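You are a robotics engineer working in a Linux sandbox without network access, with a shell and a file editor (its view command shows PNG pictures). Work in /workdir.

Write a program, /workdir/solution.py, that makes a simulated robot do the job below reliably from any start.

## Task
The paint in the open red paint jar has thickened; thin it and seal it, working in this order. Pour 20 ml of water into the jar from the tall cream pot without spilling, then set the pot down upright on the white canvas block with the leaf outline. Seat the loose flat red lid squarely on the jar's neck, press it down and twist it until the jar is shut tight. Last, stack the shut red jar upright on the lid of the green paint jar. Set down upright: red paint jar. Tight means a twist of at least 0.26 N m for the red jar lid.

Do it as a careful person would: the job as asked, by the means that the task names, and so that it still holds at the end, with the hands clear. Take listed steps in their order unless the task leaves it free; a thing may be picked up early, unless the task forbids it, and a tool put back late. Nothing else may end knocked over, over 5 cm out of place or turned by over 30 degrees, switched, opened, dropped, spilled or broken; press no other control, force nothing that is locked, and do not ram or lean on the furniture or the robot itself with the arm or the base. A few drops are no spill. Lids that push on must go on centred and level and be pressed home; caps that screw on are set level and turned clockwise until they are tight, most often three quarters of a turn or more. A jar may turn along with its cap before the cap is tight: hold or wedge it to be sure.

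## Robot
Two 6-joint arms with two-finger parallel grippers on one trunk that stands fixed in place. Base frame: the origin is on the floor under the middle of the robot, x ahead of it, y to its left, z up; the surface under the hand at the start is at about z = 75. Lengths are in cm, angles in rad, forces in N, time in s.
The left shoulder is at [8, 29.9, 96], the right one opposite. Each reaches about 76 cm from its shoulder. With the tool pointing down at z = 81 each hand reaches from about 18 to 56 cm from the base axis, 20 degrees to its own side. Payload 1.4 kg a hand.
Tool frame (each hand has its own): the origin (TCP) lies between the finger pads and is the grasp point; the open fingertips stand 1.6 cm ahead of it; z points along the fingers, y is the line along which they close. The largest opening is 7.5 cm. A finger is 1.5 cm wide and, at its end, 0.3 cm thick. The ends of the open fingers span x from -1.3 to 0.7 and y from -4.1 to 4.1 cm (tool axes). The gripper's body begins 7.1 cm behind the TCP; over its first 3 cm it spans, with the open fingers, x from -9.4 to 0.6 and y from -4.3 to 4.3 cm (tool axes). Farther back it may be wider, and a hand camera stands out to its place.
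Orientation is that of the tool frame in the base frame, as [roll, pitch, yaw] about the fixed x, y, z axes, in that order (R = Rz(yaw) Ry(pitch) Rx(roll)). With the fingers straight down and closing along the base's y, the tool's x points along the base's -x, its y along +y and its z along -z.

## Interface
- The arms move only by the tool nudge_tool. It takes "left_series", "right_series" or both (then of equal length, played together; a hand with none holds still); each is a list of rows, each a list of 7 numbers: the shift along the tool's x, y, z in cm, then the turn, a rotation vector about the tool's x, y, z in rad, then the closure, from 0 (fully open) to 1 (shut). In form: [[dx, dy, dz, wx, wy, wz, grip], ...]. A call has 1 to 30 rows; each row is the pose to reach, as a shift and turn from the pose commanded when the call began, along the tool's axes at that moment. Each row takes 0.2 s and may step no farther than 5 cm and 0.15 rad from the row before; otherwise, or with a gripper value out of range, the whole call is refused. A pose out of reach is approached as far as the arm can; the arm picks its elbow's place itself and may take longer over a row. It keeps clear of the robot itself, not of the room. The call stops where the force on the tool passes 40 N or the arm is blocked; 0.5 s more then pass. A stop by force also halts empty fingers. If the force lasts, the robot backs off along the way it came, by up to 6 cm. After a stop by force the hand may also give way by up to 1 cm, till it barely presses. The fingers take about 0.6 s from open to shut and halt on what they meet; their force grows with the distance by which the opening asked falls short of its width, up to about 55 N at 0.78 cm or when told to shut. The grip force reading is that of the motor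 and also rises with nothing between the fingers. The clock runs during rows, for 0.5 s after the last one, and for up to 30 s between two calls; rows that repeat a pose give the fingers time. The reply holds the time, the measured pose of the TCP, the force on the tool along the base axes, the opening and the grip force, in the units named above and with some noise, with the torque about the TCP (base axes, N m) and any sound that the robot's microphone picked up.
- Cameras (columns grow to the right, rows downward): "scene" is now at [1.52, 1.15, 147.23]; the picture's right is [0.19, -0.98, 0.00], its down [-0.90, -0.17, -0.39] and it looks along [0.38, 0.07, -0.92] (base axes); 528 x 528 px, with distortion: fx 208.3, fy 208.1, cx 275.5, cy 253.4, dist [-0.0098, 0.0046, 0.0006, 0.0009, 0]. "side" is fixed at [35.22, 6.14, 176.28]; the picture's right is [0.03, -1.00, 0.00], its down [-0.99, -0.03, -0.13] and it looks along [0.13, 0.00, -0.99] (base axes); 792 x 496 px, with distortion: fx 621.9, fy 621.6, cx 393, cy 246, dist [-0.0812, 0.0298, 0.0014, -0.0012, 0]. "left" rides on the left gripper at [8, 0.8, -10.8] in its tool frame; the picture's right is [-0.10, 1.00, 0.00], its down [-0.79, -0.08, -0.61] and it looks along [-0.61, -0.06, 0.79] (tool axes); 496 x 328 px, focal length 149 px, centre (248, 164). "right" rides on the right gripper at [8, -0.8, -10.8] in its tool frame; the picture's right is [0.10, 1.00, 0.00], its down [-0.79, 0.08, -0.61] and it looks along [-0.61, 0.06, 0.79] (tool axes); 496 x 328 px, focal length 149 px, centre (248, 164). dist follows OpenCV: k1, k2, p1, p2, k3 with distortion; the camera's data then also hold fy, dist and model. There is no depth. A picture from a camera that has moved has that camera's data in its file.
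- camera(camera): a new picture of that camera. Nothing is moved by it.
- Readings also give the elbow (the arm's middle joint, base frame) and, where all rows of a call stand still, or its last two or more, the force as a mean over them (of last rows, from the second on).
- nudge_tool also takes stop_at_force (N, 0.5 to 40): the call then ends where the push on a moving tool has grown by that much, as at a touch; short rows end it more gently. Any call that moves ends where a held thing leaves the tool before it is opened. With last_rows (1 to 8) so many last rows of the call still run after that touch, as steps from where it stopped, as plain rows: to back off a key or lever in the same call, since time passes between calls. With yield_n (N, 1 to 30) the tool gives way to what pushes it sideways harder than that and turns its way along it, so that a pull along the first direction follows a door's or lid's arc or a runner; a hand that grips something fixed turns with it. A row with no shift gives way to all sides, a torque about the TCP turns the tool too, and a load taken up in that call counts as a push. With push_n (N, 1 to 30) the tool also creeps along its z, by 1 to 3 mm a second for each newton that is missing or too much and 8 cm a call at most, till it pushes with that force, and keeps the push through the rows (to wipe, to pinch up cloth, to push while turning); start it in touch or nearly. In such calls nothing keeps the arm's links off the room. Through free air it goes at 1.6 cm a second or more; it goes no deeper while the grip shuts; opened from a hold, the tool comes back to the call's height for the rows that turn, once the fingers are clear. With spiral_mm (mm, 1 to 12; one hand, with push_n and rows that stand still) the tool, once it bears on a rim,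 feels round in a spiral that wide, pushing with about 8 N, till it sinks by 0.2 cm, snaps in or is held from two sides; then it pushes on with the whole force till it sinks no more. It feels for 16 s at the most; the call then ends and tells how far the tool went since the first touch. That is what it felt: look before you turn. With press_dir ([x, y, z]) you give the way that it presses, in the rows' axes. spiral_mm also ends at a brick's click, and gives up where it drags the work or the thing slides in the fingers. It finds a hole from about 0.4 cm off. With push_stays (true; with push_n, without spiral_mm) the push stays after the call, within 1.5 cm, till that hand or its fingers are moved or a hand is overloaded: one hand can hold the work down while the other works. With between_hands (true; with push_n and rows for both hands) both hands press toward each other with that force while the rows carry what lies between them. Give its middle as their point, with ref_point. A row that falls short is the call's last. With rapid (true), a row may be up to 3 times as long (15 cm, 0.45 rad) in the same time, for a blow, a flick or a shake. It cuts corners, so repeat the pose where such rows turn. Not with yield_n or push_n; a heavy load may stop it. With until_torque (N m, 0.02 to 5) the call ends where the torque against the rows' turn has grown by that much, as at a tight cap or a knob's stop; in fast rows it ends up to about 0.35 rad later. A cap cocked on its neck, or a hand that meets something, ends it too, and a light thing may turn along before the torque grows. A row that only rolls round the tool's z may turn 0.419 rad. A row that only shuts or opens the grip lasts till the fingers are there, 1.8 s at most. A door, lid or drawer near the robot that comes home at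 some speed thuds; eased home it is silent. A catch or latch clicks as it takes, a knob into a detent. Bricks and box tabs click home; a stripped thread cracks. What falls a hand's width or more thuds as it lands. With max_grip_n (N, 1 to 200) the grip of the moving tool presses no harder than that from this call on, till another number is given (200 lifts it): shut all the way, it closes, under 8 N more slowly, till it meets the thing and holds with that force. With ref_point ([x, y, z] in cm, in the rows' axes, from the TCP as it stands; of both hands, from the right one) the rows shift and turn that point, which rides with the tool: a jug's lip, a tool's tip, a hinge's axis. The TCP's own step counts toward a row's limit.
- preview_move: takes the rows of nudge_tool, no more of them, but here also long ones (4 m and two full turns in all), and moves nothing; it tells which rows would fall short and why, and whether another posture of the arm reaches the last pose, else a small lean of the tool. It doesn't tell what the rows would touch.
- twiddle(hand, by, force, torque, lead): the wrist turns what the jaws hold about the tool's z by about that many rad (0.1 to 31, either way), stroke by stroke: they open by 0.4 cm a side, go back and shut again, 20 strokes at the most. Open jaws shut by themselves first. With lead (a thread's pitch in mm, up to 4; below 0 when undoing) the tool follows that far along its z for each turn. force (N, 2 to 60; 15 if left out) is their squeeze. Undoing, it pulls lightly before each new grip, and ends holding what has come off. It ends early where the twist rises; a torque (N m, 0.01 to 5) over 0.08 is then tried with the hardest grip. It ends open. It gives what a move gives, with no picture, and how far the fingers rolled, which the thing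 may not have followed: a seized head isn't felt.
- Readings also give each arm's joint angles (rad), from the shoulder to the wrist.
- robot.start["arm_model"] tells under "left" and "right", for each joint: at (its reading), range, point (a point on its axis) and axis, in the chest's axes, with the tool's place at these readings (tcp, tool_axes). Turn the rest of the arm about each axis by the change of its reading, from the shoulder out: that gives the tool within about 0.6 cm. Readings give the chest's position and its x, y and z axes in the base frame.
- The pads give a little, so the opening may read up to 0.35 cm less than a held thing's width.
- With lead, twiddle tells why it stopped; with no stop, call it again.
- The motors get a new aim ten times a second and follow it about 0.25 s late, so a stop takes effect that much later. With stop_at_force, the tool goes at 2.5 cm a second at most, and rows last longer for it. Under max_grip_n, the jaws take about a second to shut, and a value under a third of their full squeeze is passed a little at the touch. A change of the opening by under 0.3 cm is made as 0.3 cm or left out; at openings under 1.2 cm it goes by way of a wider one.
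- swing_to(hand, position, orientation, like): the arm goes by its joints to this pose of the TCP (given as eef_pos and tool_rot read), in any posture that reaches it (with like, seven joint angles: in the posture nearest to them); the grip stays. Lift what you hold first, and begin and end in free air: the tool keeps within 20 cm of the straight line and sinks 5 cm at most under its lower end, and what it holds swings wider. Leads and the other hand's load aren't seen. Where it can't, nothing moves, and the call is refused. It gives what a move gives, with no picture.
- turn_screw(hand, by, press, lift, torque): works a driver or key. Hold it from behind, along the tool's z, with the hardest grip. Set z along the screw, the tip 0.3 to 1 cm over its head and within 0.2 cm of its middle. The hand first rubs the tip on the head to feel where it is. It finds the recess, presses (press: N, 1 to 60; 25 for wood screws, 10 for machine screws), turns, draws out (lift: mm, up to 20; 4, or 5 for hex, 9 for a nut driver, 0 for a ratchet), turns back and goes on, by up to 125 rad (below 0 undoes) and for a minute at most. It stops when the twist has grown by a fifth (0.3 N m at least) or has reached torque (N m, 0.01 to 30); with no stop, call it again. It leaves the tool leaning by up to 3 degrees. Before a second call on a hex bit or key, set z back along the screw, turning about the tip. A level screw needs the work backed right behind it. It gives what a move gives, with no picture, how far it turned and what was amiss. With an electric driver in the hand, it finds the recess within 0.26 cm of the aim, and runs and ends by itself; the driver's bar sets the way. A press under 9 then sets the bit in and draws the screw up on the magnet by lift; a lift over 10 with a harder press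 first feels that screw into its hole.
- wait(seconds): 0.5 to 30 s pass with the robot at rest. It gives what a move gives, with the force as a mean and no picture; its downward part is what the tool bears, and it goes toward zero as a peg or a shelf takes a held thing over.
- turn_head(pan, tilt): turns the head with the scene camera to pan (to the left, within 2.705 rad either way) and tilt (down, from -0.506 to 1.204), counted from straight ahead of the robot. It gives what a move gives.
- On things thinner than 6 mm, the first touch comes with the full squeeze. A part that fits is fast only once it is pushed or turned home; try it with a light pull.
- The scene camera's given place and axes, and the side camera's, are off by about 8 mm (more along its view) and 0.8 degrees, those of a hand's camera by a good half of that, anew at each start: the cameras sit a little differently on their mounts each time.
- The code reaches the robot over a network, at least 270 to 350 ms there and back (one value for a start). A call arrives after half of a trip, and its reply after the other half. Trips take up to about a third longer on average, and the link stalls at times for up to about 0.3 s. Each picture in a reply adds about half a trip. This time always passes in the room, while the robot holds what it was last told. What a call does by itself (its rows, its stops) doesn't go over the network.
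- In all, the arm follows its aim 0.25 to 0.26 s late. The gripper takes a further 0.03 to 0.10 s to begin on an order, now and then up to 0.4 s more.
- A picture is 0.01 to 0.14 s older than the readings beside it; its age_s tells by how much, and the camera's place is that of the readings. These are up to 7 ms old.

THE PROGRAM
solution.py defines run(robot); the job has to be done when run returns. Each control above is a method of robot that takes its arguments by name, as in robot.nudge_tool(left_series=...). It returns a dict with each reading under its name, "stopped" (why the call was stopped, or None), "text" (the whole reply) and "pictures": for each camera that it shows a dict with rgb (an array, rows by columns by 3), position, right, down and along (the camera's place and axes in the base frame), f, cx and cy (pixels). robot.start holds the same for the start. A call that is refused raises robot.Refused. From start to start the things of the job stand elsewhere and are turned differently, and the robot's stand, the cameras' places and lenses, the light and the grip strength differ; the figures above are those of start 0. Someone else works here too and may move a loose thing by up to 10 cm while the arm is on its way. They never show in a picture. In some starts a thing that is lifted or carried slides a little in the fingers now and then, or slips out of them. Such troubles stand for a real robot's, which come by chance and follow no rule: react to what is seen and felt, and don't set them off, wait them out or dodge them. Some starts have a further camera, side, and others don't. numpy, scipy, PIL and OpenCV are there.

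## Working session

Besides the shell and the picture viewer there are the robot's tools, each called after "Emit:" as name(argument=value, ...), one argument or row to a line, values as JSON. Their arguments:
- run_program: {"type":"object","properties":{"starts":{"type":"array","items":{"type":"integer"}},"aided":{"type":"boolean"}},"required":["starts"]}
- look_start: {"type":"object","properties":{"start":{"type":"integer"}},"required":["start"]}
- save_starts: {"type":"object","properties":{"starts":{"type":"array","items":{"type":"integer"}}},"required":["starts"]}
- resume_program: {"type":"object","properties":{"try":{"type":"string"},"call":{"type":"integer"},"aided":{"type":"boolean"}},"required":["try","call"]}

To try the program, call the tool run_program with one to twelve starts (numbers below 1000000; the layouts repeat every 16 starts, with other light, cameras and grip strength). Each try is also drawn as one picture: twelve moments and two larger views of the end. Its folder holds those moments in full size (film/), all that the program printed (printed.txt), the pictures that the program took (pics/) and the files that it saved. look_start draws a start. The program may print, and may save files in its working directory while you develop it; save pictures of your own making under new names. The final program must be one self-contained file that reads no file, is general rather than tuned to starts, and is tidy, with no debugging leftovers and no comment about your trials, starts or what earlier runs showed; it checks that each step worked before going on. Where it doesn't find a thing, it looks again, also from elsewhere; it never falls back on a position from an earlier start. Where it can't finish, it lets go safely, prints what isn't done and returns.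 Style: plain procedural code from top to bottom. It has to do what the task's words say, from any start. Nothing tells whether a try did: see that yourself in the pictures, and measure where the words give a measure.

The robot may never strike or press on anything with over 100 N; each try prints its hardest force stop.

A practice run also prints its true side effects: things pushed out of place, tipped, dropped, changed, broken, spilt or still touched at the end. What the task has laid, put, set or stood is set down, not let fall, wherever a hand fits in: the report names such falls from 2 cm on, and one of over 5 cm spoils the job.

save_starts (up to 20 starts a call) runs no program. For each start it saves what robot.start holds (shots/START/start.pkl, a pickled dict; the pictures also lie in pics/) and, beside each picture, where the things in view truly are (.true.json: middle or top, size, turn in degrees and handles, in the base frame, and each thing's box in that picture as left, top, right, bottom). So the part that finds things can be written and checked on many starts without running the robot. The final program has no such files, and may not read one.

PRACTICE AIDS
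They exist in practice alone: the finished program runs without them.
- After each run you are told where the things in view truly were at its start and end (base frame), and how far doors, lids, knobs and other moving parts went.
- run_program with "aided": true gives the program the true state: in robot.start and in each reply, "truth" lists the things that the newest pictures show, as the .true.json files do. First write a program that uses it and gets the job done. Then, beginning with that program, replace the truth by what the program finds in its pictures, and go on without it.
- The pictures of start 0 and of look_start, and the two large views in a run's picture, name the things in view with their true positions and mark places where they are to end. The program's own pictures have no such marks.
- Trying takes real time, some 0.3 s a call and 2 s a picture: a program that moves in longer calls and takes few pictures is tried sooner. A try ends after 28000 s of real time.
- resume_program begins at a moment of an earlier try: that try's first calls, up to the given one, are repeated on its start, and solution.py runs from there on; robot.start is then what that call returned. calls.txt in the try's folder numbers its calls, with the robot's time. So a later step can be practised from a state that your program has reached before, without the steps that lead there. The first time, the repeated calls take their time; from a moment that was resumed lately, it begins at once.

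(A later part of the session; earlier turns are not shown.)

```bash
cd /workdir/dev; cat p3_find.py p4_plan.py
```

```text
# ---------------------------------------------------------------- finding things

def make_thing(name, radius, height, mix, rims, half=(0.0, 0.0), **holding):
    """`mix` weighs the colours that set the thing off; a rim is (radius, far height, near height, sign)."""
    return SimpleNamespace(name=name, radius=radius, height=height, mix=mix, rims=rims, half=half, yaw=0.0, foot=None, **holding)


RING = [(2.55, 4.7, 4.7, 1), (2.25, 4.7, 4.7, -1)]
LID = make_thing("red lid", 2.55, 1.4, (1, -2, 1), [(2.55, 1.4, 0.0, 1)],
                 grip=1.95, opening=6.5, weight=0.2, pitches=(np.pi / 2, 1.3, 1.1), slant=np.pi / 2)
JAR = make_thing("red jar", 3.0, 6.0, (1, -2, 1), RING,
                 grip=3.2, opening=7.5, weight=1.8, pitches=(np.pi / 2, 1.3, 1.0, 0.8, 0.64), slant=np.pi / 2)
POT = make_thing("pot", 3.55, 10.0, (0, 0, 1), [(3.55, 10, 10, 1), (3.15, 10, 10, -1)],
                 grip=5.5, opening=7.5, weight=3.0, pitches=(0.55, 0.7, 0.85, 1.1, 1.35, np.pi / 2), slant=0.55)
GREEN = make_thing("green jar", 3.0, 6.3, (-1, 1.5, -0.5), [(2.55, 6.3, 4.9, 1)])
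CANVAS = make_thing("leaf canvas", 0.0, 1.6, (0, 0, 1), [(0.0, 1.6, 0.0, 1)], half=(9.0, 6.5))
THINGS = [LID, JAR, POT, GREEN, CANVAS]
AROUND = level_way(np.arange(48) * np.pi / 24)


def slopes_of(view, mix, blur=0.9):
    image = view.rgb.astype(np.float32) @ np.float32(mix)
    return np.stack([ndimage.gaussian_filter(image, blur, order=order) for order in ((0, 1), (1, 0))], -1)


def sample_finely(image, pixels):
    places = np.moveaxis(pixels, -1, 0)[::-1]
    return np.stack([ndimage.map_coordinates(plane, places, order=1) for plane in np.moveaxis(image, -1, 0)], -1)


def outline(radius, half, yaw):
    """Points along a circle, or else a rectangle, about the origin, and the outward direction at each."""
    if radius:
        return radius * AROUND, AROUND
    corners = np.array([(1, -1, 0), (1, 1, 0), (-1, 1, 0), (-1, -1, 0)]) * (*half, 0) @ about(2, yaw).T
    sides = [np.linspace(a, b, 14)[1:-1] for a, b in zip(corners, np.roll(corners, -1, 0))]
    return np.concatenate(sides), level_way(yaw + np.repeat(np.arange(4), 12) * np.pi / 2)


def rim_scores(view, slopes, thing, feet, yaw=0.0):
    """How well (up to 1) the picture's edges follow the rims of a thing standing at each of `feet`."""
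    middle, scores = feet.mean(0), []
    for radius, far, near, sign in thing.rims:
        rim, ways = outline(radius, thing.half, yaw)
        rim = rim + np.where(((view.position - middle - rim) * ways).sum(1) > 0, near, far)[:, None] * UP
        along = project(view, middle + rim + 0.01 * np.cross(UP, ways)) - project(view, middle + rim)
        outward = along[:, ::-1] * (-1, 1) / (length(along)[:, None] + 1e-9)
        rise = (sample_finely(slopes, project(view, feet[:, None] + rim)) * outward).sum(-1)
        scores.append(np.tanh(-sign * rise / 15).mean(1))
    return np.mean(scores, 0)


def locate(view, thing, guess, reach=2.5, yaw=0.0):
    """The best place for a thing's foot near `guess`, and its score."""
    slopes = slopes_of(view, thing.mix)
    for span, step in ((reach, 0.12), (0.2, 0.02)):
        feet = plane_grid(guess - span, guess + span + step / 2, step, guess[2]).reshape(-1, 3)
        scores = rim_scores(view, slopes, thing, feet, yaw)
        guess = feet[scores.argmax()]
    return guess, scores.max()


def bare_side(view, foot):
    """The heading of the middle of the jar's side that has no label."""
    wall = foot + JAR.radius * AROUND + np.array([2.1, 2.5, 2.9])[:, None, None] * UP
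    coloured = np.clip((sample(np.subtract(*tints(view.rgb)), project(view, wall)).mean(0) - 0.52) / 0.2, -1, 1)
    rays = view.position - wall[0]
    facing = np.maximum((rays * AROUND).sum(1) / length(rays[:, :2]) - 0.3, 0)
    fits = np.where(AROUND @ AROUND.T > 0.09, 1, -1) @ (facing * coloured)
    return heading_of(np.exp(4 * (fits - fits.max())) @ AROUND)


def may_show_leaf(view, canvas):
    """False if a canvas isn't mostly blank, or plainly shows a round drawing where a leaf would be long and narrow."""
    local = plane_grid(1.4 - np.array(canvas.half), np.array(canvas.half) - 1.4, 0.1, canvas.height)
    rgb = sample(view.rgb, project(view, canvas.foot + local @ about(2, canvas.yaw).T))
    grey = rgb[..., 1].astype(np.float32)
    paper = ndimage.grey_closing(grey, 7)
    blank = ndimage.minimum_filter(paper, 9) > 0.7 * np.percentile(paper, 80)
    marks = local[blank & (grey < 0.96 * paper)]
    roundness = np.divide(*np.linalg.eigvalsh(np.cov(marks[:, :2].T))) if len(marks) > 100 else 0
    print(f"canvas wood {wood_mask(rgb).mean():.2f} blank {blank.mean():.2f} marks {len(marks)} round {roundness:.2f}")  #DEV
    return wood_mask(rgb).mean() < 0.25 and (roundness < 0.62 or blank.mean() < 0.9)


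# ---------------------------------------------------------------- keeping clear

CHART_CORNER, CHART_END, CELL = np.array([0.0, -80.0]), np.array([100.0, 80.0]), 1 / 3
CLUTTER_HEIGHT, ARM_MARGIN = 14.0, 1.0


def solid(foot, height, radius=0.0, half=(0.0, 0.0), yaw=0.0):
    """An upright box with rounded corners; without `half` sizes, a cylinder."""
    return SimpleNamespace(foot=np.array(foot, float), height=height, radius=radius, half=half, yaw=yaw)


def trunk():
    """The robot's beam, mast and shoulders, with the margin that its controller keeps."""
    margin = world.body_margin
    return [solid((4, 0, 81 - margin), 9.5 + 2 * margin, 2 + margin, half=(10, 42)), solid((0, 0, 0), 160, 6 + margin),
            solid((6, 30, 83), 18, 6.5 + margin), solid((6, -30, 83), 18, 6.5 + margin)]


def gap_to(body, points):
    """Signed distance of points from a solid."""
    local = (points - body.foot) @ about(2, body.yaw)
    aside = length(np.maximum(abs(local[..., :2]) - body.half, 0)) - body.radius
    over = abs(local[..., 2] - body.height / 2) - body.height / 2
    return np.hypot(np.maximum(aside, 0), np.maximum(over, 0)) + np.minimum(np.maximum(aside, over), 0)


def hand_balls(arm, opening):
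    """Balls [x, y, z, radius] in the tool frame that cover the fingers, the gripper's body and its camera."""
    balls = []
    for z, back, radius in ((1.3, -0.6, 0.3), (0, -1.1, 0.4), (-1.5, -2.4, 0.6), (-3, -3.9, 0.8), (-4.5, -5.4, 1.1), (-6.2, -7.8, 1.4)):
        balls += [(x, side * (opening / 2 + radius), z, radius)
                  for x in np.linspace(0.65 - radius, back, 2 + int(-back / 2)) for side in (1, -1)]
    balls += [(x, y, -8.6, 1.7) for x in (-8, -5.6, -3.2, -0.8) for y in (-3, 0, 3)]
    balls += [(-4.4, 0, z, 3.1) for z in (-11.5, -14.5, -17.5)] + [(x, 0, -12.3, 0.8) for x in (0, 2, 4, 6)]
    return np.array(balls + [(8.6, -0.8 * arm.sign, -12.1, 1.7)])


def load_balls(load):
    """Small balls [x, y, z, radius] in the tool frame along the wall of a round thing that is held."""
    thing = load.thing
    wall = np.array([(thing.radius - 0.3) * way + z * UP
                     for way in AROUND[::4] for z in np.linspace(0.3, thing.height - 0.3, 2 + int(thing.height / 3))])
    return np.c_[load.foot + wall @ tool_axes(0, load.pitch), np.full(len(wall), 0.3)]


def make_load(thing, pitch, grip):
    """A thing standing upright in a hand of that pitch, its foot (in the tool frame) `grip` under the TCP."""
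    return SimpleNamespace(thing=thing, pitch=pitch, foot=-grip * UP @ tool_axes(0, pitch), width=2 * thing.radius)


def arm_balls(arm, joints, opening, load=None):
    """Balls [x, y, z, radius] that cover the forearm, the hand and what it holds, for one posture or many."""
    elbow, forearm_end, wrist, position, axes = skeleton(arm, joints)
    balls = np.r_[hand_balls(arm, opening), load_balls(load)] if load else hand_balls(arm, opening)
    slope, out = joints[..., 1:4].sum(-1)[..., None], level_way(arm.sign * joints[..., 0])
    motor = wrist + 5.3 * (np.sin(slope) * UP - np.cos(slope) * out)
    links = [elbow + part * (forearm_end - elbow) for part in (0.2, 0.4, 0.6, 0.8, 1)] + [(forearm_end + motor) / 2, motor]
    centres = np.concatenate([np.stack(links, -2), position[..., None, :] + balls[:, :3] @ np.swapaxes(axes, -1, -2)], -2)
    radii = np.broadcast_to(np.r_[[4.5] * 5, 4, 3.7, balls[:, 3]], centres.shape[:-1])
    return np.concatenate([centres, radii[..., None]], -1)


def mate_of(arm):
    return world.left if arm is world.right else world.right


def mate_balls(arm):
    """The other arm's balls, with the margin that the robot's controller keeps."""
    mate = mate_of(arm)
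    return arm_balls(mate, mate.joints, mate.opening, mate.load) + (0, 0, 0, ARM_MARGIN)


def held(thing):
    """The arm that holds a thing, or None."""
    return next((arm for arm in world.arms if arm.load and arm.load.thing is thing), None)


def solids(*but):
    """The trunk and the things that stand about, except for those named."""
    return trunk() + [thing for thing in THINGS if thing.foot is not None and not held(thing) and thing not in but]


def map_value(chart, points):
    """Values of a chart of the table at points."""
    return ndimage.map_coordinates(chart, np.moveaxis((points[..., :2] - CHART_CORNER) / CELL, -1, 0), order=1, mode="nearest")


def clearance(balls, bodies, others=None):
    """The least gap (up to 4 cm) of each set of balls to the table, the clutter, the solids and other balls."""
    centres, radii = balls[..., :3], balls[..., 3]
    gaps = centres[..., 2] - TABLE + np.where(radii < 0.5, 2.0, 0.0)
    gaps = np.minimum(gaps, np.maximum(map_value(world.clutter, centres), centres[..., 2] - TABLE - CLUTTER_HEIGHT))
    for body in bodies:
        gaps = np.minimum(gaps, gap_to(body, centres))
    if others is not None:
        others = others.reshape(-1, 4)
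        gaps = np.minimum(gaps, (cdist(centres.reshape(-1, 3), others[:, :3]) - others[:, 3]).min(1).reshape(gaps.shape))
    return np.minimum((gaps - radii).min(-1), 4.0)


def merits(arm, sequences, bodies, opening, load=None, others=None):
    """A score up to 2 for each sequence of poses: negative where it is out of reach or too close to something."""
    joints, room = joints_for(arm, sequences)
    room = room.min(-1)
    scores = np.full(room.shape, -9.0)
    reached = room > 0.04
    if reached.any():
        gaps = clearance(arm_balls(arm, joints[reached], opening, load), bodies, others).min(-1)
        scores[reached] = np.where(gaps > 0.7, np.minimum(gaps, 3) / 3 + np.minimum(room[reached], 0.3) / 0.3, -9)
    return scores


def candidate_ways(arm, here, goal):
    """Waypoints to try between two poses: the direct way, higher ways and detours, then poses anywhere round the middle."""
    rises, detours = choices((0, 1.5, 3, 5, 7, 10, 14, 18), (0, -5, 5, -10, 10, -15, 15))
    aside = np.r_[level_way(heading_of(goal - here) + np.pi / 2), 0, 0]
    for n in np.argsort(rises * (4 if arm.load else 1) + 0.8 * abs(detours), kind="stable"):
        z = min(here[2], goal[2]) + rises[n]
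        ends = [moved(here, up=max(z - here[2], 0)), moved(goal, up=max(z - goal[2], 0))]
        direct = route(arm, ends)
        yield [ends[0], *[direct[int(part * len(direct))] + detours[n] * aside for part in (0.3, 0.7) if detours[n]], ends[1]]
    direct, random = route(arm, [here, goal]), np.random.default_rng(0)
    for spread in np.linspace(0.3, 1.5, 300):
        offset = spread * random.normal(size=5) * (8, 8, 5, 0.6, 0 if arm.load else 0.3)
        yield [moved(direct[random.integers(len(direct))] + offset, up=max(-2 * offset[2], 0))]


def find_way(arm, goal, others):
    """Waypoints of a way to a pose that is clear of things and of other balls, or None."""
    here, bodies, best, least = pose_of(arm), solids(), None, 1.2
    for vias in candidate_ways(arm, here, goal):
        poses = route(arm, [here, *vias, goal])
        path, room = joints_for(arm, poses)
        if room[1:].min() > min(0, room[0]) - 0.01 and not (arm.load and over_edge(poses)):
            gaps = clearance(arm_balls(arm, path, arm.opening, arm.load), bodies, others)
            steps = 0.4 * np.arange(len(gaps))
            wanted = np.minimum(np.minimum(gaps[0] + steps, gaps[-1] + steps[::-1]) - 0.5, 1.6 if arm.load else 2.0)
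            if (wanted - gaps).max() < least:
                best, least = [*vias, goal], (wanted - gaps).max()
            if least <= 0:
                break
    return best


def travel(arm, goal, speed=14.0):
    """Go to a pose by a clear way; with a load, rather round things than over them."""
    way = find_way(arm, goal, mate_balls(arm))
    if not way:
        raise Trouble(f"the {arm.name} hand has no clear way to {np.round(goal[:3], 1)}")
    glide(arm, *way, speed=speed)


def over_edge(poses):
    """Whether a way comes closer to the table's edge than its ends lie."""
    margins = map_value(world.table, poses)
    return margins.min() < min(margins[0], margins[-1], 5) - 1


def parking_pose(arm):
    return np.array([22, -44 * arm.sign, 98, -0.7 * arm.sign, 1.25])


def park(arm):
    if miss_of(arm, parking_pose(arm)) > 2:
        travel(arm, parking_pose(arm), speed=18)
```

```bash
cd /workdir/dev; cat p5_hand.py p6_survey.py p7_pour.py
```

```text
# ---------------------------------------------------------------- taking things and setting them down

APPROACH, CARRYING_HEIGHT, CARRYING_SPEED = 7.5, 1.3, 7.0


def lookout(arm, thing, near):
    """A pose close to `near` from which the hand's camera looks down on a thing with nothing in between."""
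    top, load, spread = thing.foot + thing.height * UP, arm.load, np.hypot(*thing.half)
    heading, back, rise, pitch = choices(np.r_[HEADINGS, near[3]], (-6, -3, 0, 4, 8), (4, 6, 8) if load else (6, 8),
                                         [load.pitch] if load else (0.8, 1.0, 1.3, np.pi / 2))
    places = top + (rise[:, None] + spread) * UP - back[:, None] * level_way(heading)
    poses, axes = placing_pose(load, places, heading) if load else poses_at(places, heading, pitch), tool_axes(heading, pitch)
    eyes = poses[:, :3] + axes @ arm.mount[0]
    flatness = np.maximum(0.8 - np.arctan2(eyes[:, 2] - top[2], length(eyes[:, :2] - top[:2])), 0)
    costs = 2 * abs(wrapped(heading - near[3])) + abs(pitch - near[4]) + 0.2 * length(eyes - top) + (3 if load else 5) * flatness
    nearest = (thing.foot + UP if thing is JAR and not load else top) + (thing.radius + spread) * level_way(heading_of(eyes - top))
    middle, edge = [((point - eyes)[:, None] @ axes @ arm.mount[1])[:, 0] for point in (top, nearest)]
    usable = np.flatnonzero((middle[:, 1] < -(0.1 + 0.02 * spread) * middle[:, 2]) & (edge[:, 1] > -1.03 * edge[:, 2]))
    for n in usable[np.argsort(costs[usable])]:
        lines = np.linspace(top + outline(thing.radius, thing.half, thing.yaw)[0][::4], eyes[n], 20)[1:]
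        screens = solids(thing) + ([solid(places[n], load.thing.height, load.thing.radius)] if load else [])
        hidden = np.min([gap_to(body, lines) for body in screens], (0, 1)) < 0.2
        if (hidden.mean() < (0.4 if thing is CANVAS else 0.1)
                and merits(arm, poses[n, None, None], solids(), arm.opening, load, mate_balls(arm))[0] > 0.8):
            return poses[n]
    raise Trouble(f"the {arm.name} hand can't get a look at the {thing.name}")


def sight(arm, thing, near=None):
    """Look closely at a thing and correct its place.  Returns the view."""
    if not mate_of(arm).load:
        park(mate_of(arm))
    near = np.r_[thing.foot, heading_of(thing.foot - arm.base), 1.0] if near is None else near
    travel(arm, lookout(arm, thing, near), CARRYING_SPEED if arm.load else 14)
    pause()
    view = look(arm.name)
    yaws = thing.yaw + np.array((-0.1, -0.05, 0, 0.05, 0.1) if thing is CANVAS else (0,))
    foot, score, yaw = max([(*locate(view, thing, thing.foot, yaw=yaw), yaw) for yaw in yaws], key=lambda fit: fit[1])
    print(f"sight {thing.name} {foot} moved {foot - thing.foot} score {score:.2f}")  #DEV
    if score < 0.2:
        raise Trouble(f"the {thing.name} isn't where it was")
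    thing.foot, thing.yaw = foot, bare_side(view, foot) if thing is JAR else yaw
    return view


def check_still_there(arm, thing):
    """Make sure at the last moment that the hand's camera sees no bare wood where a thing should be."""
    view = look(arm.name)
    rim, outward = outline(thing.radius, thing.half, thing.yaw)
    places = thing.foot + min(thing.height, 1.6) * UP + np.linspace(0, rim - 1.3 * outward, 5)[1:]
    share = sample(colours_of(view.rgb).plain.astype(np.float32), project(view, places)).mean()
    print(f"wood on {thing.name} {share:.2f}")  #DEV
    if share > 0.3:
        raise Trouble(f"the {thing.name} isn't where it was")


def nearest_arms(place):
    return sorted(world.arms, key=lambda arm: length(place - arm.base))


def drawn_back(poses, share=1.0, slant=np.pi / 2):
    """Poses on the way by which the fingers come to a thing or leave it, along them but no steeper than `slant`."""
    way = tool_axes(poses[..., 3], np.minimum(poses[..., 4], slant))[..., 2]
    return poses_at(poses[..., :3] - share * APPROACH * way, poses[..., 3], poses[..., 4])


def placing_pose(load, foot, heading):
    """The pose in which a load stands upright at `foot`."""
    return poses_at(foot - tool_axes(heading, load.pitch) @ load.foot, heading, load.pitch)


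def carried_foot(arm):
    position, axes = forward(arm, arm.joints)
    return position + axes @ arm.load.foot


def handholds(arm, load, feet, leaving=False):
    """Merits, by place and heading, of taking up a load that stands at one of `feet`, or of leaving it there."""
    thing, poses = load.thing, placing_pose(load, np.array(feet)[:, None], HEADINGS)
    way = [drawn_back(poses, share, np.pi / 2 if leaving else thing.slant) for share in (0, 0.5, 1)]
    free = merits(arm, np.stack(way, 2), solids(thing), thing.opening)
    laden = merits(arm, moved(poses, up=2)[:, :, None], solids(thing), load.width, load)
    awkward = 0.1 * abs(wrapped(HEADINGS - heading_of(poses[..., :3] - arm.base)))
    return np.minimum(free, laden) + 0.2 - awkward


def pick_up(arm, load, heading, lift=CARRYING_HEIGHT):
    """Take a thing in the planned way and lift it a little."""
    thing = load.thing
    set_jaws(arm, thing.opening)
    sight(arm, thing, placing_pose(load, thing.foot, heading))
    grasp = placing_pose(load, thing.foot, heading)
    travel(arm, drawn_back(grasp, 1, thing.slant))
    if thing is not JAR:
        check_still_there(arm, thing)
    glide(arm, drawn_back(grasp, 0.6, thing.slant), speed=6)
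    settle(arm, drawn_back(grasp, 0.6, thing.slant))
    glide(arm, grasp, speed=4)
    if settle(arm, grasp) > 0.8:
        raise Trouble(f"the {arm.name} hand didn't get to the {thing.name}")
    if not grip(arm, load.width):
        raise Trouble(f"the {arm.name} hand missed the {thing.name}")
    position, axes = forward(arm, arm.joints)
    load.foot, load.pitch = (thing.foot - position) @ axes * (1, 0, 1), pose_of(arm)[4]
    arm.load, arm.weight = load, thing.weight
    glide(arm, moved(pose_of(arm), up=lift), speed=3)


def set_down(arm, foot, heading):
    """Stand what the hand holds at `foot`, let go and draw back."""
    thing, pose = arm.load.thing, placing_pose(arm.load, foot, heading)
    travel(arm, moved(pose, up=CARRYING_HEIGHT), CARRYING_SPEED)
    settle(arm, moved(pose, up=CARRYING_HEIGHT))
    if thing is POT and foot[2] > TABLE + 1:
        check_still_there(arm, CANVAS)
    glide(arm, moved(pose, up=0.2), speed=2)
    settle(arm, moved(pose, up=0.2), within=0.25, tries=2)
    bear(arm, -3)
    print(f"set down {thing.name}: {pose_of(arm) - pose}")  #DEV
    if pose_of(arm)[2] < pose[2] - 0.7:
        bear(arm, thing.weight)
        glide(arm, moved(pose, up=CARRYING_HEIGHT), speed=4)
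        raise Trouble(f"nothing took the weight of the {thing.name}")
    bear(arm, 0)
    arm.load, thing.foot = None, foot
    set_jaws(arm, thing.opening)
    glide(arm, *[drawn_back(pose_of(arm), share) for share in (0.5, 1)], speed=5)


def bare_spots(thing, gap=3.0):
    """Places on the table within reach where a thing can stand with that gap all round."""
    spots = plane_grid((10, -60), (70, 60), 2, TABLE).reshape(-1, 3)
    gaps = np.min([map_value(world.bare, spots), *(gap_to(body, spots + 0.5 * UP) for body in solids(thing))], 0)
    return spots[gaps > thing.radius + gap]


def best_move(thing, start, feet, yaw=None):
    """The best way to carry a thing from `start`, or from the hand that has it, to one of `feet`, or None.

    The first of `feet` is preferred, and with `yaw` a way that leaves the thing turned so.
    """
    holder, best = held(thing) if start is None else None, None
    for arm in [holder] if holder else world.arms:
        for load in [arm.load] if holder else [make_load(thing, pitch, thing.grip) for pitch in thing.pitches]:
            taking = np.full(len(HEADINGS), 2.0) if holder else handholds(arm, load, [start])[0]
            if taking.max() < 0:
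                continue
            leaving = handholds(arm, load, feet, leaving=True) - 0.12 * length(feet - feet[0])[:, None]
            scores = taking[:, None, None] + leaving + 2
            if yaw is not None:
                scores = scores - np.maximum(abs(wrapped(thing.yaw + HEADINGS - HEADINGS[:, None] - yaw)) - 0.2, 0)[:, None]
            scores[(taking < 0)[:, None, None] | (leaving < -5)] = -9
            i, n, j = np.unravel_index(scores.argmax(), scores.shape)
            if scores.max() > (best.score if best else -9):
                best = SimpleNamespace(score=scores.max(), arm=arm, load=load, taking=HEADINGS[i], foot=feet[n], leaving=HEADINGS[j])
    return best


def take_for(thing, feet, yaw=None):
    """Get a thing into a hand that can stand it at one of `feet`, by way of a bare spot if need be.  Returns the move."""
    start = None if held(thing) else thing.foot
    move = best_move(thing, start, np.array(feet), yaw)
    if not move:
        here, spots = pose_of(held(thing))[:3] if held(thing) else thing.foot, bare_spots(thing)
        for spot in spots[np.argsort(length(spots - at_height(here, TABLE)) + 0.5 * length(spots - feet[0]))[:120:2]]:
            if best_move(thing, start, spot[None]) and best_move(thing, spot, np.array(feet)):
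                bring(thing, [spot])
                move = best_move(thing, thing.foot, np.array(feet), yaw)
                break
    if not move:
        raise Trouble(f"no hand can bring the {thing.name} to {np.round(feet[0], 1)}")
    if not held(thing):
        pick_up(move.arm, move.load, move.taking)
    return move


def bring(thing, feet, yaw=None):
    """Stand a thing at one of `feet`.  Returns the arm that did it."""
    move = take_for(thing, feet, yaw)
    set_down(move.arm, move.foot, move.leaving)
    return move.arm


# ---------------------------------------------------------------- surveying the table

def colours_of(rgb):
    """Where a picture is red, green, pale, white, wooden and plainly wooden, and how light it is."""
    red, blue = tints(cv2.GaussianBlur(rgb, (0, 0), 0.7))
    wood = wood_mask(rgb)
    light = np.log(rgb[..., 1] + 8.0)
    off = [image - (np.median(image[wood]) if wood.any() else 0) for image in (red, blue, light)]
    pale = (abs(red) < 0.22) & (blue > -0.33)
    return SimpleNamespace(red=(red > 0.4) & (red + blue > 0.25), green=red < -0.2, pale=pale, white=pale & (off[2] > 0.21),
                           wood=wood, plain=wood & (abs(off[1]) < 0.22) & (off[2] < 0.3), light=light)


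def chart_points(z=TABLE):
    return plane_grid(CHART_CORNER, CHART_END, CELL, z)


def charted(view, image, height=0.0):
    """A picture drawn onto the level plane at that height over the table."""
    return sample(image.astype(np.float32), project(view, chart_points(TABLE + height)))


def mean_between(chart, inner, outer, half=(0.0, 0.0), yaw=0.0):
    """A chart's mean at these distances round each cell, or round a rectangle centred there."""
    size = CELL * np.ceil((outer + np.hypot(*half)) / CELL)
    local = plane_grid((-size, -size), (size + CELL / 2, size + CELL / 2), CELL, 0) @ about(2, yaw)
    distance = length(np.maximum(abs(local[..., :2]) - half, 0))
    kernel = (distance >= inner) & (distance <= outer)
    return cv2.filter2D(chart, -1, kernel / kernel.sum())


def hull_of(pixels, shape):
    hull = cv2.convexHull(np.round(pixels).astype(np.int32))
    return cv2.fillConvexPoly(np.zeros(shape[:2], np.uint8), hull, 1) > 0


def covered_by(view, bodies, margin):
    """The pixels that solids cover in a picture."""
    mask = np.zeros(view.rgb.shape[:2], bool)
    for body in bodies:
        rim = outline(0 if any(body.half) else 1, np.add(body.half, body.radius), body.yaw)
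        rim = body.foot + rim[0] * (1 if any(body.half) else body.radius) + margin * rim[1]
        pixels = project(view, np.r_[rim, rim + body.height * UP])
        if pixels.min() > -1e4:
            mask |= hull_of(pixels, mask.shape)
    return mask


def robot_solids():
    """The trunk and the arms."""
    bodies = trunk()
    for arm in world.arms:
        upper = np.c_[np.linspace(arm.base, skeleton(arm, arm.joints)[0], 6), np.full(6, 6.0)]
        bodies += [solid(ball[:3] - ball[3] * UP, 2 * ball[3], ball[3])
                   for ball in np.r_[upper, arm_balls(arm, arm.joints, arm.opening, arm.load)]]
    return bodies


def place_scores(view, seen, thing):
    """How much (up to about 1) the colours round each cell fit a thing standing there, and the turn that fits best."""
    if thing is CANVAS:
        known = charted(view, ~covered_by(view, robot_solids(), 0.0), thing.height)
        white = known * charted(view, seen.white * 1.0 - seen.wood, thing.height)
        scores = np.array([sum(sign * mean_between(white, *band, thing.half, yaw) / (mean_between(known, *band, thing.half, yaw) + 0.15)
                               for sign, band in ((0.7, (0, 0)), (-0.5, (0.5, 2)))) for yaw in HEADINGS[:18]])
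        return scores.max(0), HEADINGS[scores.argmax(0)]
    if thing is POT:
        scores = mean_between(charted(view, seen.pale, thing.height), 0, 3.4) - mean_between(charted(view, seen.white, thing.height), 0, 2.7)
    elif thing is JAR and not world.capped:
        red = charted(view, seen.red & ~covered_by(view, [body for body in solids() if body is LID], 1.0), 2.5)
        scores = 1.3 * mean_between(red, 0, 2.7) - 4 * mean_between(red, 4.8, 6)
    else:
        colour = charted(view, seen.green if thing is GREEN else seen.red, thing.height)
        light = charted(view, seen.light, thing.height)
        uneven = np.sqrt(abs(mean_between(light ** 2, 0, 1.6) - mean_between(light, 0, 1.6) ** 2))
        scores = mean_between(colour, 0, 2.1) - mean_between(colour, 3.3, 4.3) - 2 * uneven
    return scores, np.full(scores.shape, thing.yaw)


def search(view, thing):
    """Look for a thing all over the table within the hands' reach.  Returns whether it was found."""
    points, found = chart_points(), []
    reach = np.min([length(points[..., :2] - arm.base[:2]) for arm in world.arms], 0)
    scores, yaws = place_scores(view, colours_of(view.rgb), thing)
    scores = scores * (world.table > 0) * (reach < 72)
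    for place in world.wrong_canvases if thing is CANVAS else []:
        scores[length(points - place) < 8] = 0
    while scores.max() > 0.55 and len(found) < 12:
        n = np.unravel_index(scores.argmax(), scores.shape)
        foot, rim = locate(view, thing, points[n], 1.5, yaws[n])
        if thing is CANVAS:
            found.append((scores[n] - reach[n] / 100, points[n], yaws[n]))
        elif thing is JAR and not world.capped:
            found.append((scores[n], points[n], yaws[n]))
        elif rim > 0.3:
            found.append((scores[n] + rim, foot, yaws[n]))
        scores[length(points - points[n]) < (12 if thing is CANVAS else 2)] = 0
    if found:
        _, thing.foot, thing.yaw = max(found, key=lambda entry: entry[0])
    return bool(found)


def chart_table(view):
    """Chart how far each cell lies within the table's top, which is the hull of the wood in a picture."""
    wood = ndimage.binary_opening(charted(view, wood_mask(view.rgb)) > 0.5, iterations=3)
    world.table = CELL * ndimage.distance_transform_edt(hull_of(np.argwhere(wood)[:, ::-1], wood.shape))


def chart_clutter(view):
    """Chart how far each cell is from other things on the table, and from anything but bare table in plain view."""
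    robot, things = covered_by(view, robot_solids(), 2.0), covered_by(view, solids()[len(trunk()):], 2.0)
    table = hull_of(project(view, chart_points()[world.table > 0]), robot.shape)
    strange = table & ~colours_of(view.rgb).plain & ~robot & ~things
    clutter = np.any([ndimage.binary_opening(charted(view, strange, z) > 0.5, iterations=4) for z in (0, 3, 6)], 0)
    world.clutter = CELL * ndimage.distance_transform_edt(~clutter) if clutter.any() else np.full(clutter.shape, 99.0)
    world.bare = CELL * ndimage.distance_transform_edt((world.table > 0) & ~clutter & (charted(view, ~robot) > 0.99))


def viewpoints(arm):
    """Poses from which a hand's camera sees the table from many sides."""
    reach, bearing, heading, pitch, z = np.array([
        (34, 0.35, 0.0, 1.45, 93), (40, 0.6, 0.95, 1.3, 91), (38, 0.75, -0.95, 1.4, 92), (53, 0.7, 0.0, 0.95, 91),
        (41, 0.6, -0.8, 0.9, 91), (42, 0.5, 0.7, 0.9, 91), (42, 0.85, 0.0, 1.5, 90)]).T
    places = at_height(arm.base, 0) + reach[:, None] * level_way(arm.sign * bearing) + z[:, None] * UP
    return poses_at(places, arm.sign * (bearing + heading), pitch)


def sweep_to(arm, pose):
    """Go to a pose by the joints' shortest way, high over the table."""
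    follow(arm, timed(arm, np.linspace(arm.joints, joints_for(arm, pose)[0], 12), 16))


def overview(pan=0.0):
    note(world.robot.turn_head(pan=pan, tilt=1.0))
    return look("scene")


def hand_views():
    """Pictures of the table from each hand's viewpoints in turn."""
    for arm in world.arms:
        for pose in viewpoints(arm):
            sweep_to(arm, pose)
            pause()
            yield look(arm.name)
        sweep_to(arm, parking_pose(arm))


def survey(things):
    """Find things on the table, from elsewhere if need be, and chart the rest."""
    for arm in world.arms:
        park(arm)
    first = overview()
    chart_table(first)
    for thing in things:
        thing.foot = None
    for view in chain([first], map(overview, (-0.5, 0.5)), hand_views()):
        missing = [thing.name for thing in things if thing.foot is None and not search(view, thing)]
        if not missing:
            break
    for arm in world.arms:
        park(arm)
    chart_clutter(first)
    if missing:
        raise Trouble("not found: " + ", ".join(missing))


# ---------------------------------------------------------------- pouring

TILTS = np.array([0.0, 0.3, 0.6, 0.9, 1.15, 1.3, 1.47])


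def pouring_poses(load, foot, heading, swing, tilt, gap=0.0):
    """Poses that roll the held pot over the near rim of the jar at `foot`, till its lip is low over the mouth."""
    tilt = np.asarray(tilt, float)
    heading = heading - swing * np.interp(tilt, (0, 0.9), (1, 0))
    gap, overhang = gap + np.interp(tilt, (0, 1.15), (1.5, 0.55)), np.interp(tilt, (0, 1.15, 1.5), (5.7, 3.7, 3.2))
    ahead = overhang * np.sin(tilt) - gap * np.cos(tilt) - 2.6
    up = overhang * np.cos(tilt) + gap * np.sin(tilt) + JAR.height
    lip = foot + ahead[..., None] * level_way(heading) + up[..., None] * UP
    in_hand = load.foot + np.array([POT.radius, 0, POT.height]) @ tool_axes(0, load.pitch)
    return poses_at(lip - tool_axes(heading, load.pitch + tilt) @ in_hand, heading, load.pitch + tilt)


def watching_pose(arm, foot, side, others):
    """A pose from which the camera looks level at the jar from that side, clear of the other arm's balls, or None."""
    distance, height, askew, pitch = choices((15, 18, 21, 24), (4.0, 5.5), (-0.75, -0.55, 0.55, 0.75), (0.5, 0.65, 0.8))
    eyes = foot + distance[:, None] * level_way(side) + height[:, None] * UP
    poses = poses_at(eyes - tool_axes(side + np.pi + askew, pitch) @ arm.mount[0], side + np.pi + askew, pitch)
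    bodies = solids(JAR, POT)
    scores = merits(arm, poses[:, None], solids(JAR) + [solid(foot, JAR.height, JAR.radius + 1)], 0.0, others=others)
    lines = np.linspace(foot + 2 * UP + 2.5 * AROUND[::12, None], eyes, 12).transpose(2, 0, 1, 3).reshape(len(eyes), -1, 3)
    clear = np.min([gap_to(body, lines).min(1) for body in bodies], 0) > 0.3
    scores = np.where(clear & (scores > 1.2), scores + 4 - distance * np.cos(askew) / 6 - height / 10, 0)
    return poses[scores.argmax()] if scores.max() > 0 else None


def pouring_plan(pourer, load, foot, bare):
    """How to pour into the jar at `foot` while the other hand watches it, from near the heading `bare` if given; or None."""
    headings, swings = choices(HEADINGS, (-0.8, -0.4, 0.0, 0.4, 0.8))
    poses = pouring_poses(load, foot, headings[:, None], swings[:, None], TILTS)
    scores = merits(pourer, poses, solids(JAR, POT), load.width, load) - 0.1 * abs(swings)
    for n in np.argsort(-scores)[:min(4, (scores > 1.0).sum())]:
        others = arm_balls(pourer, joints_for(pourer, poses[n])[0], load.width, load) + (0, 0, 0, ARM_MARGIN)
        sides = headings[n] + np.array([0.7, -0.7, 0.95, -0.95, 0.5, -0.5])
        if bare is not None:
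            sides = [side for side in sorted(sides, key=lambda side: abs(wrapped(side - bare))) if abs(wrapped(side - bare)) < 0.6]
        for side in sides:
            watching = watching_pose(mate_of(pourer), foot, side, others)
            if watching is not None:
                return SimpleNamespace(pourer=pourer, load=load, foot=foot, heading=headings[n], swing=swings[n], side=side, watching=watching)
    return None


def work_spots(capper):
    """Bare spots for the jar, those first that suit both the hand that will cap it and the other one."""
    spots = bare_spots(JAR)
    misfit = abs(length(spots[:, :2] - capper.base[:2]) - 41) + abs(length(spots[:, :2] - mate_of(capper).base[:2]) - 47)
    return spots[np.argsort(misfit)[:80]]


def canvas_places():
    """Places on the canvas for the pot, the middle first."""
    along, across = choices((0, -1.5, 1.5, -3, 3), (0, -1.3, 1.3))
    return CANVAS.foot + np.c_[along, across, np.full(len(along), CANVAS.height)] @ about(2, CANVAS.yaw).T


def plan_pouring():
    """Choose the hand and grip for the pot and the place and turn for the jar, as it stands if that will do."""
    grips = []
    for arm in world.arms:
        for pitch in POT.pitches[:3]:
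            load = make_load(POT, pitch, POT.grip)
            taking, leaving = handholds(arm, load, [POT.foot])[0], handholds(arm, load, canvas_places(), leaving=True)
            if taking.max() > 0.8:
                grips.append((taking.max() + max(leaving.max(), 0) - pitch - length(CANVAS.foot - arm.base) / 100, arm, load, HEADINGS[taking.argmax()]))
    places = [(JAR.foot, JAR.yaw)] + [(spot, None) for spot in work_spots(nearest_arms(LID.foot)[0])]
    for _, arm, load, taking in sorted(grips, key=lambda grip: -grip[0]):
        for foot, bare in places:
            plan = pouring_plan(arm, load, foot, bare)
            if plan:
                plan.taking, plan.ready = taking, bare is not None
                return plan
    raise Trouble("no way to pour from the pot into the jar")
```

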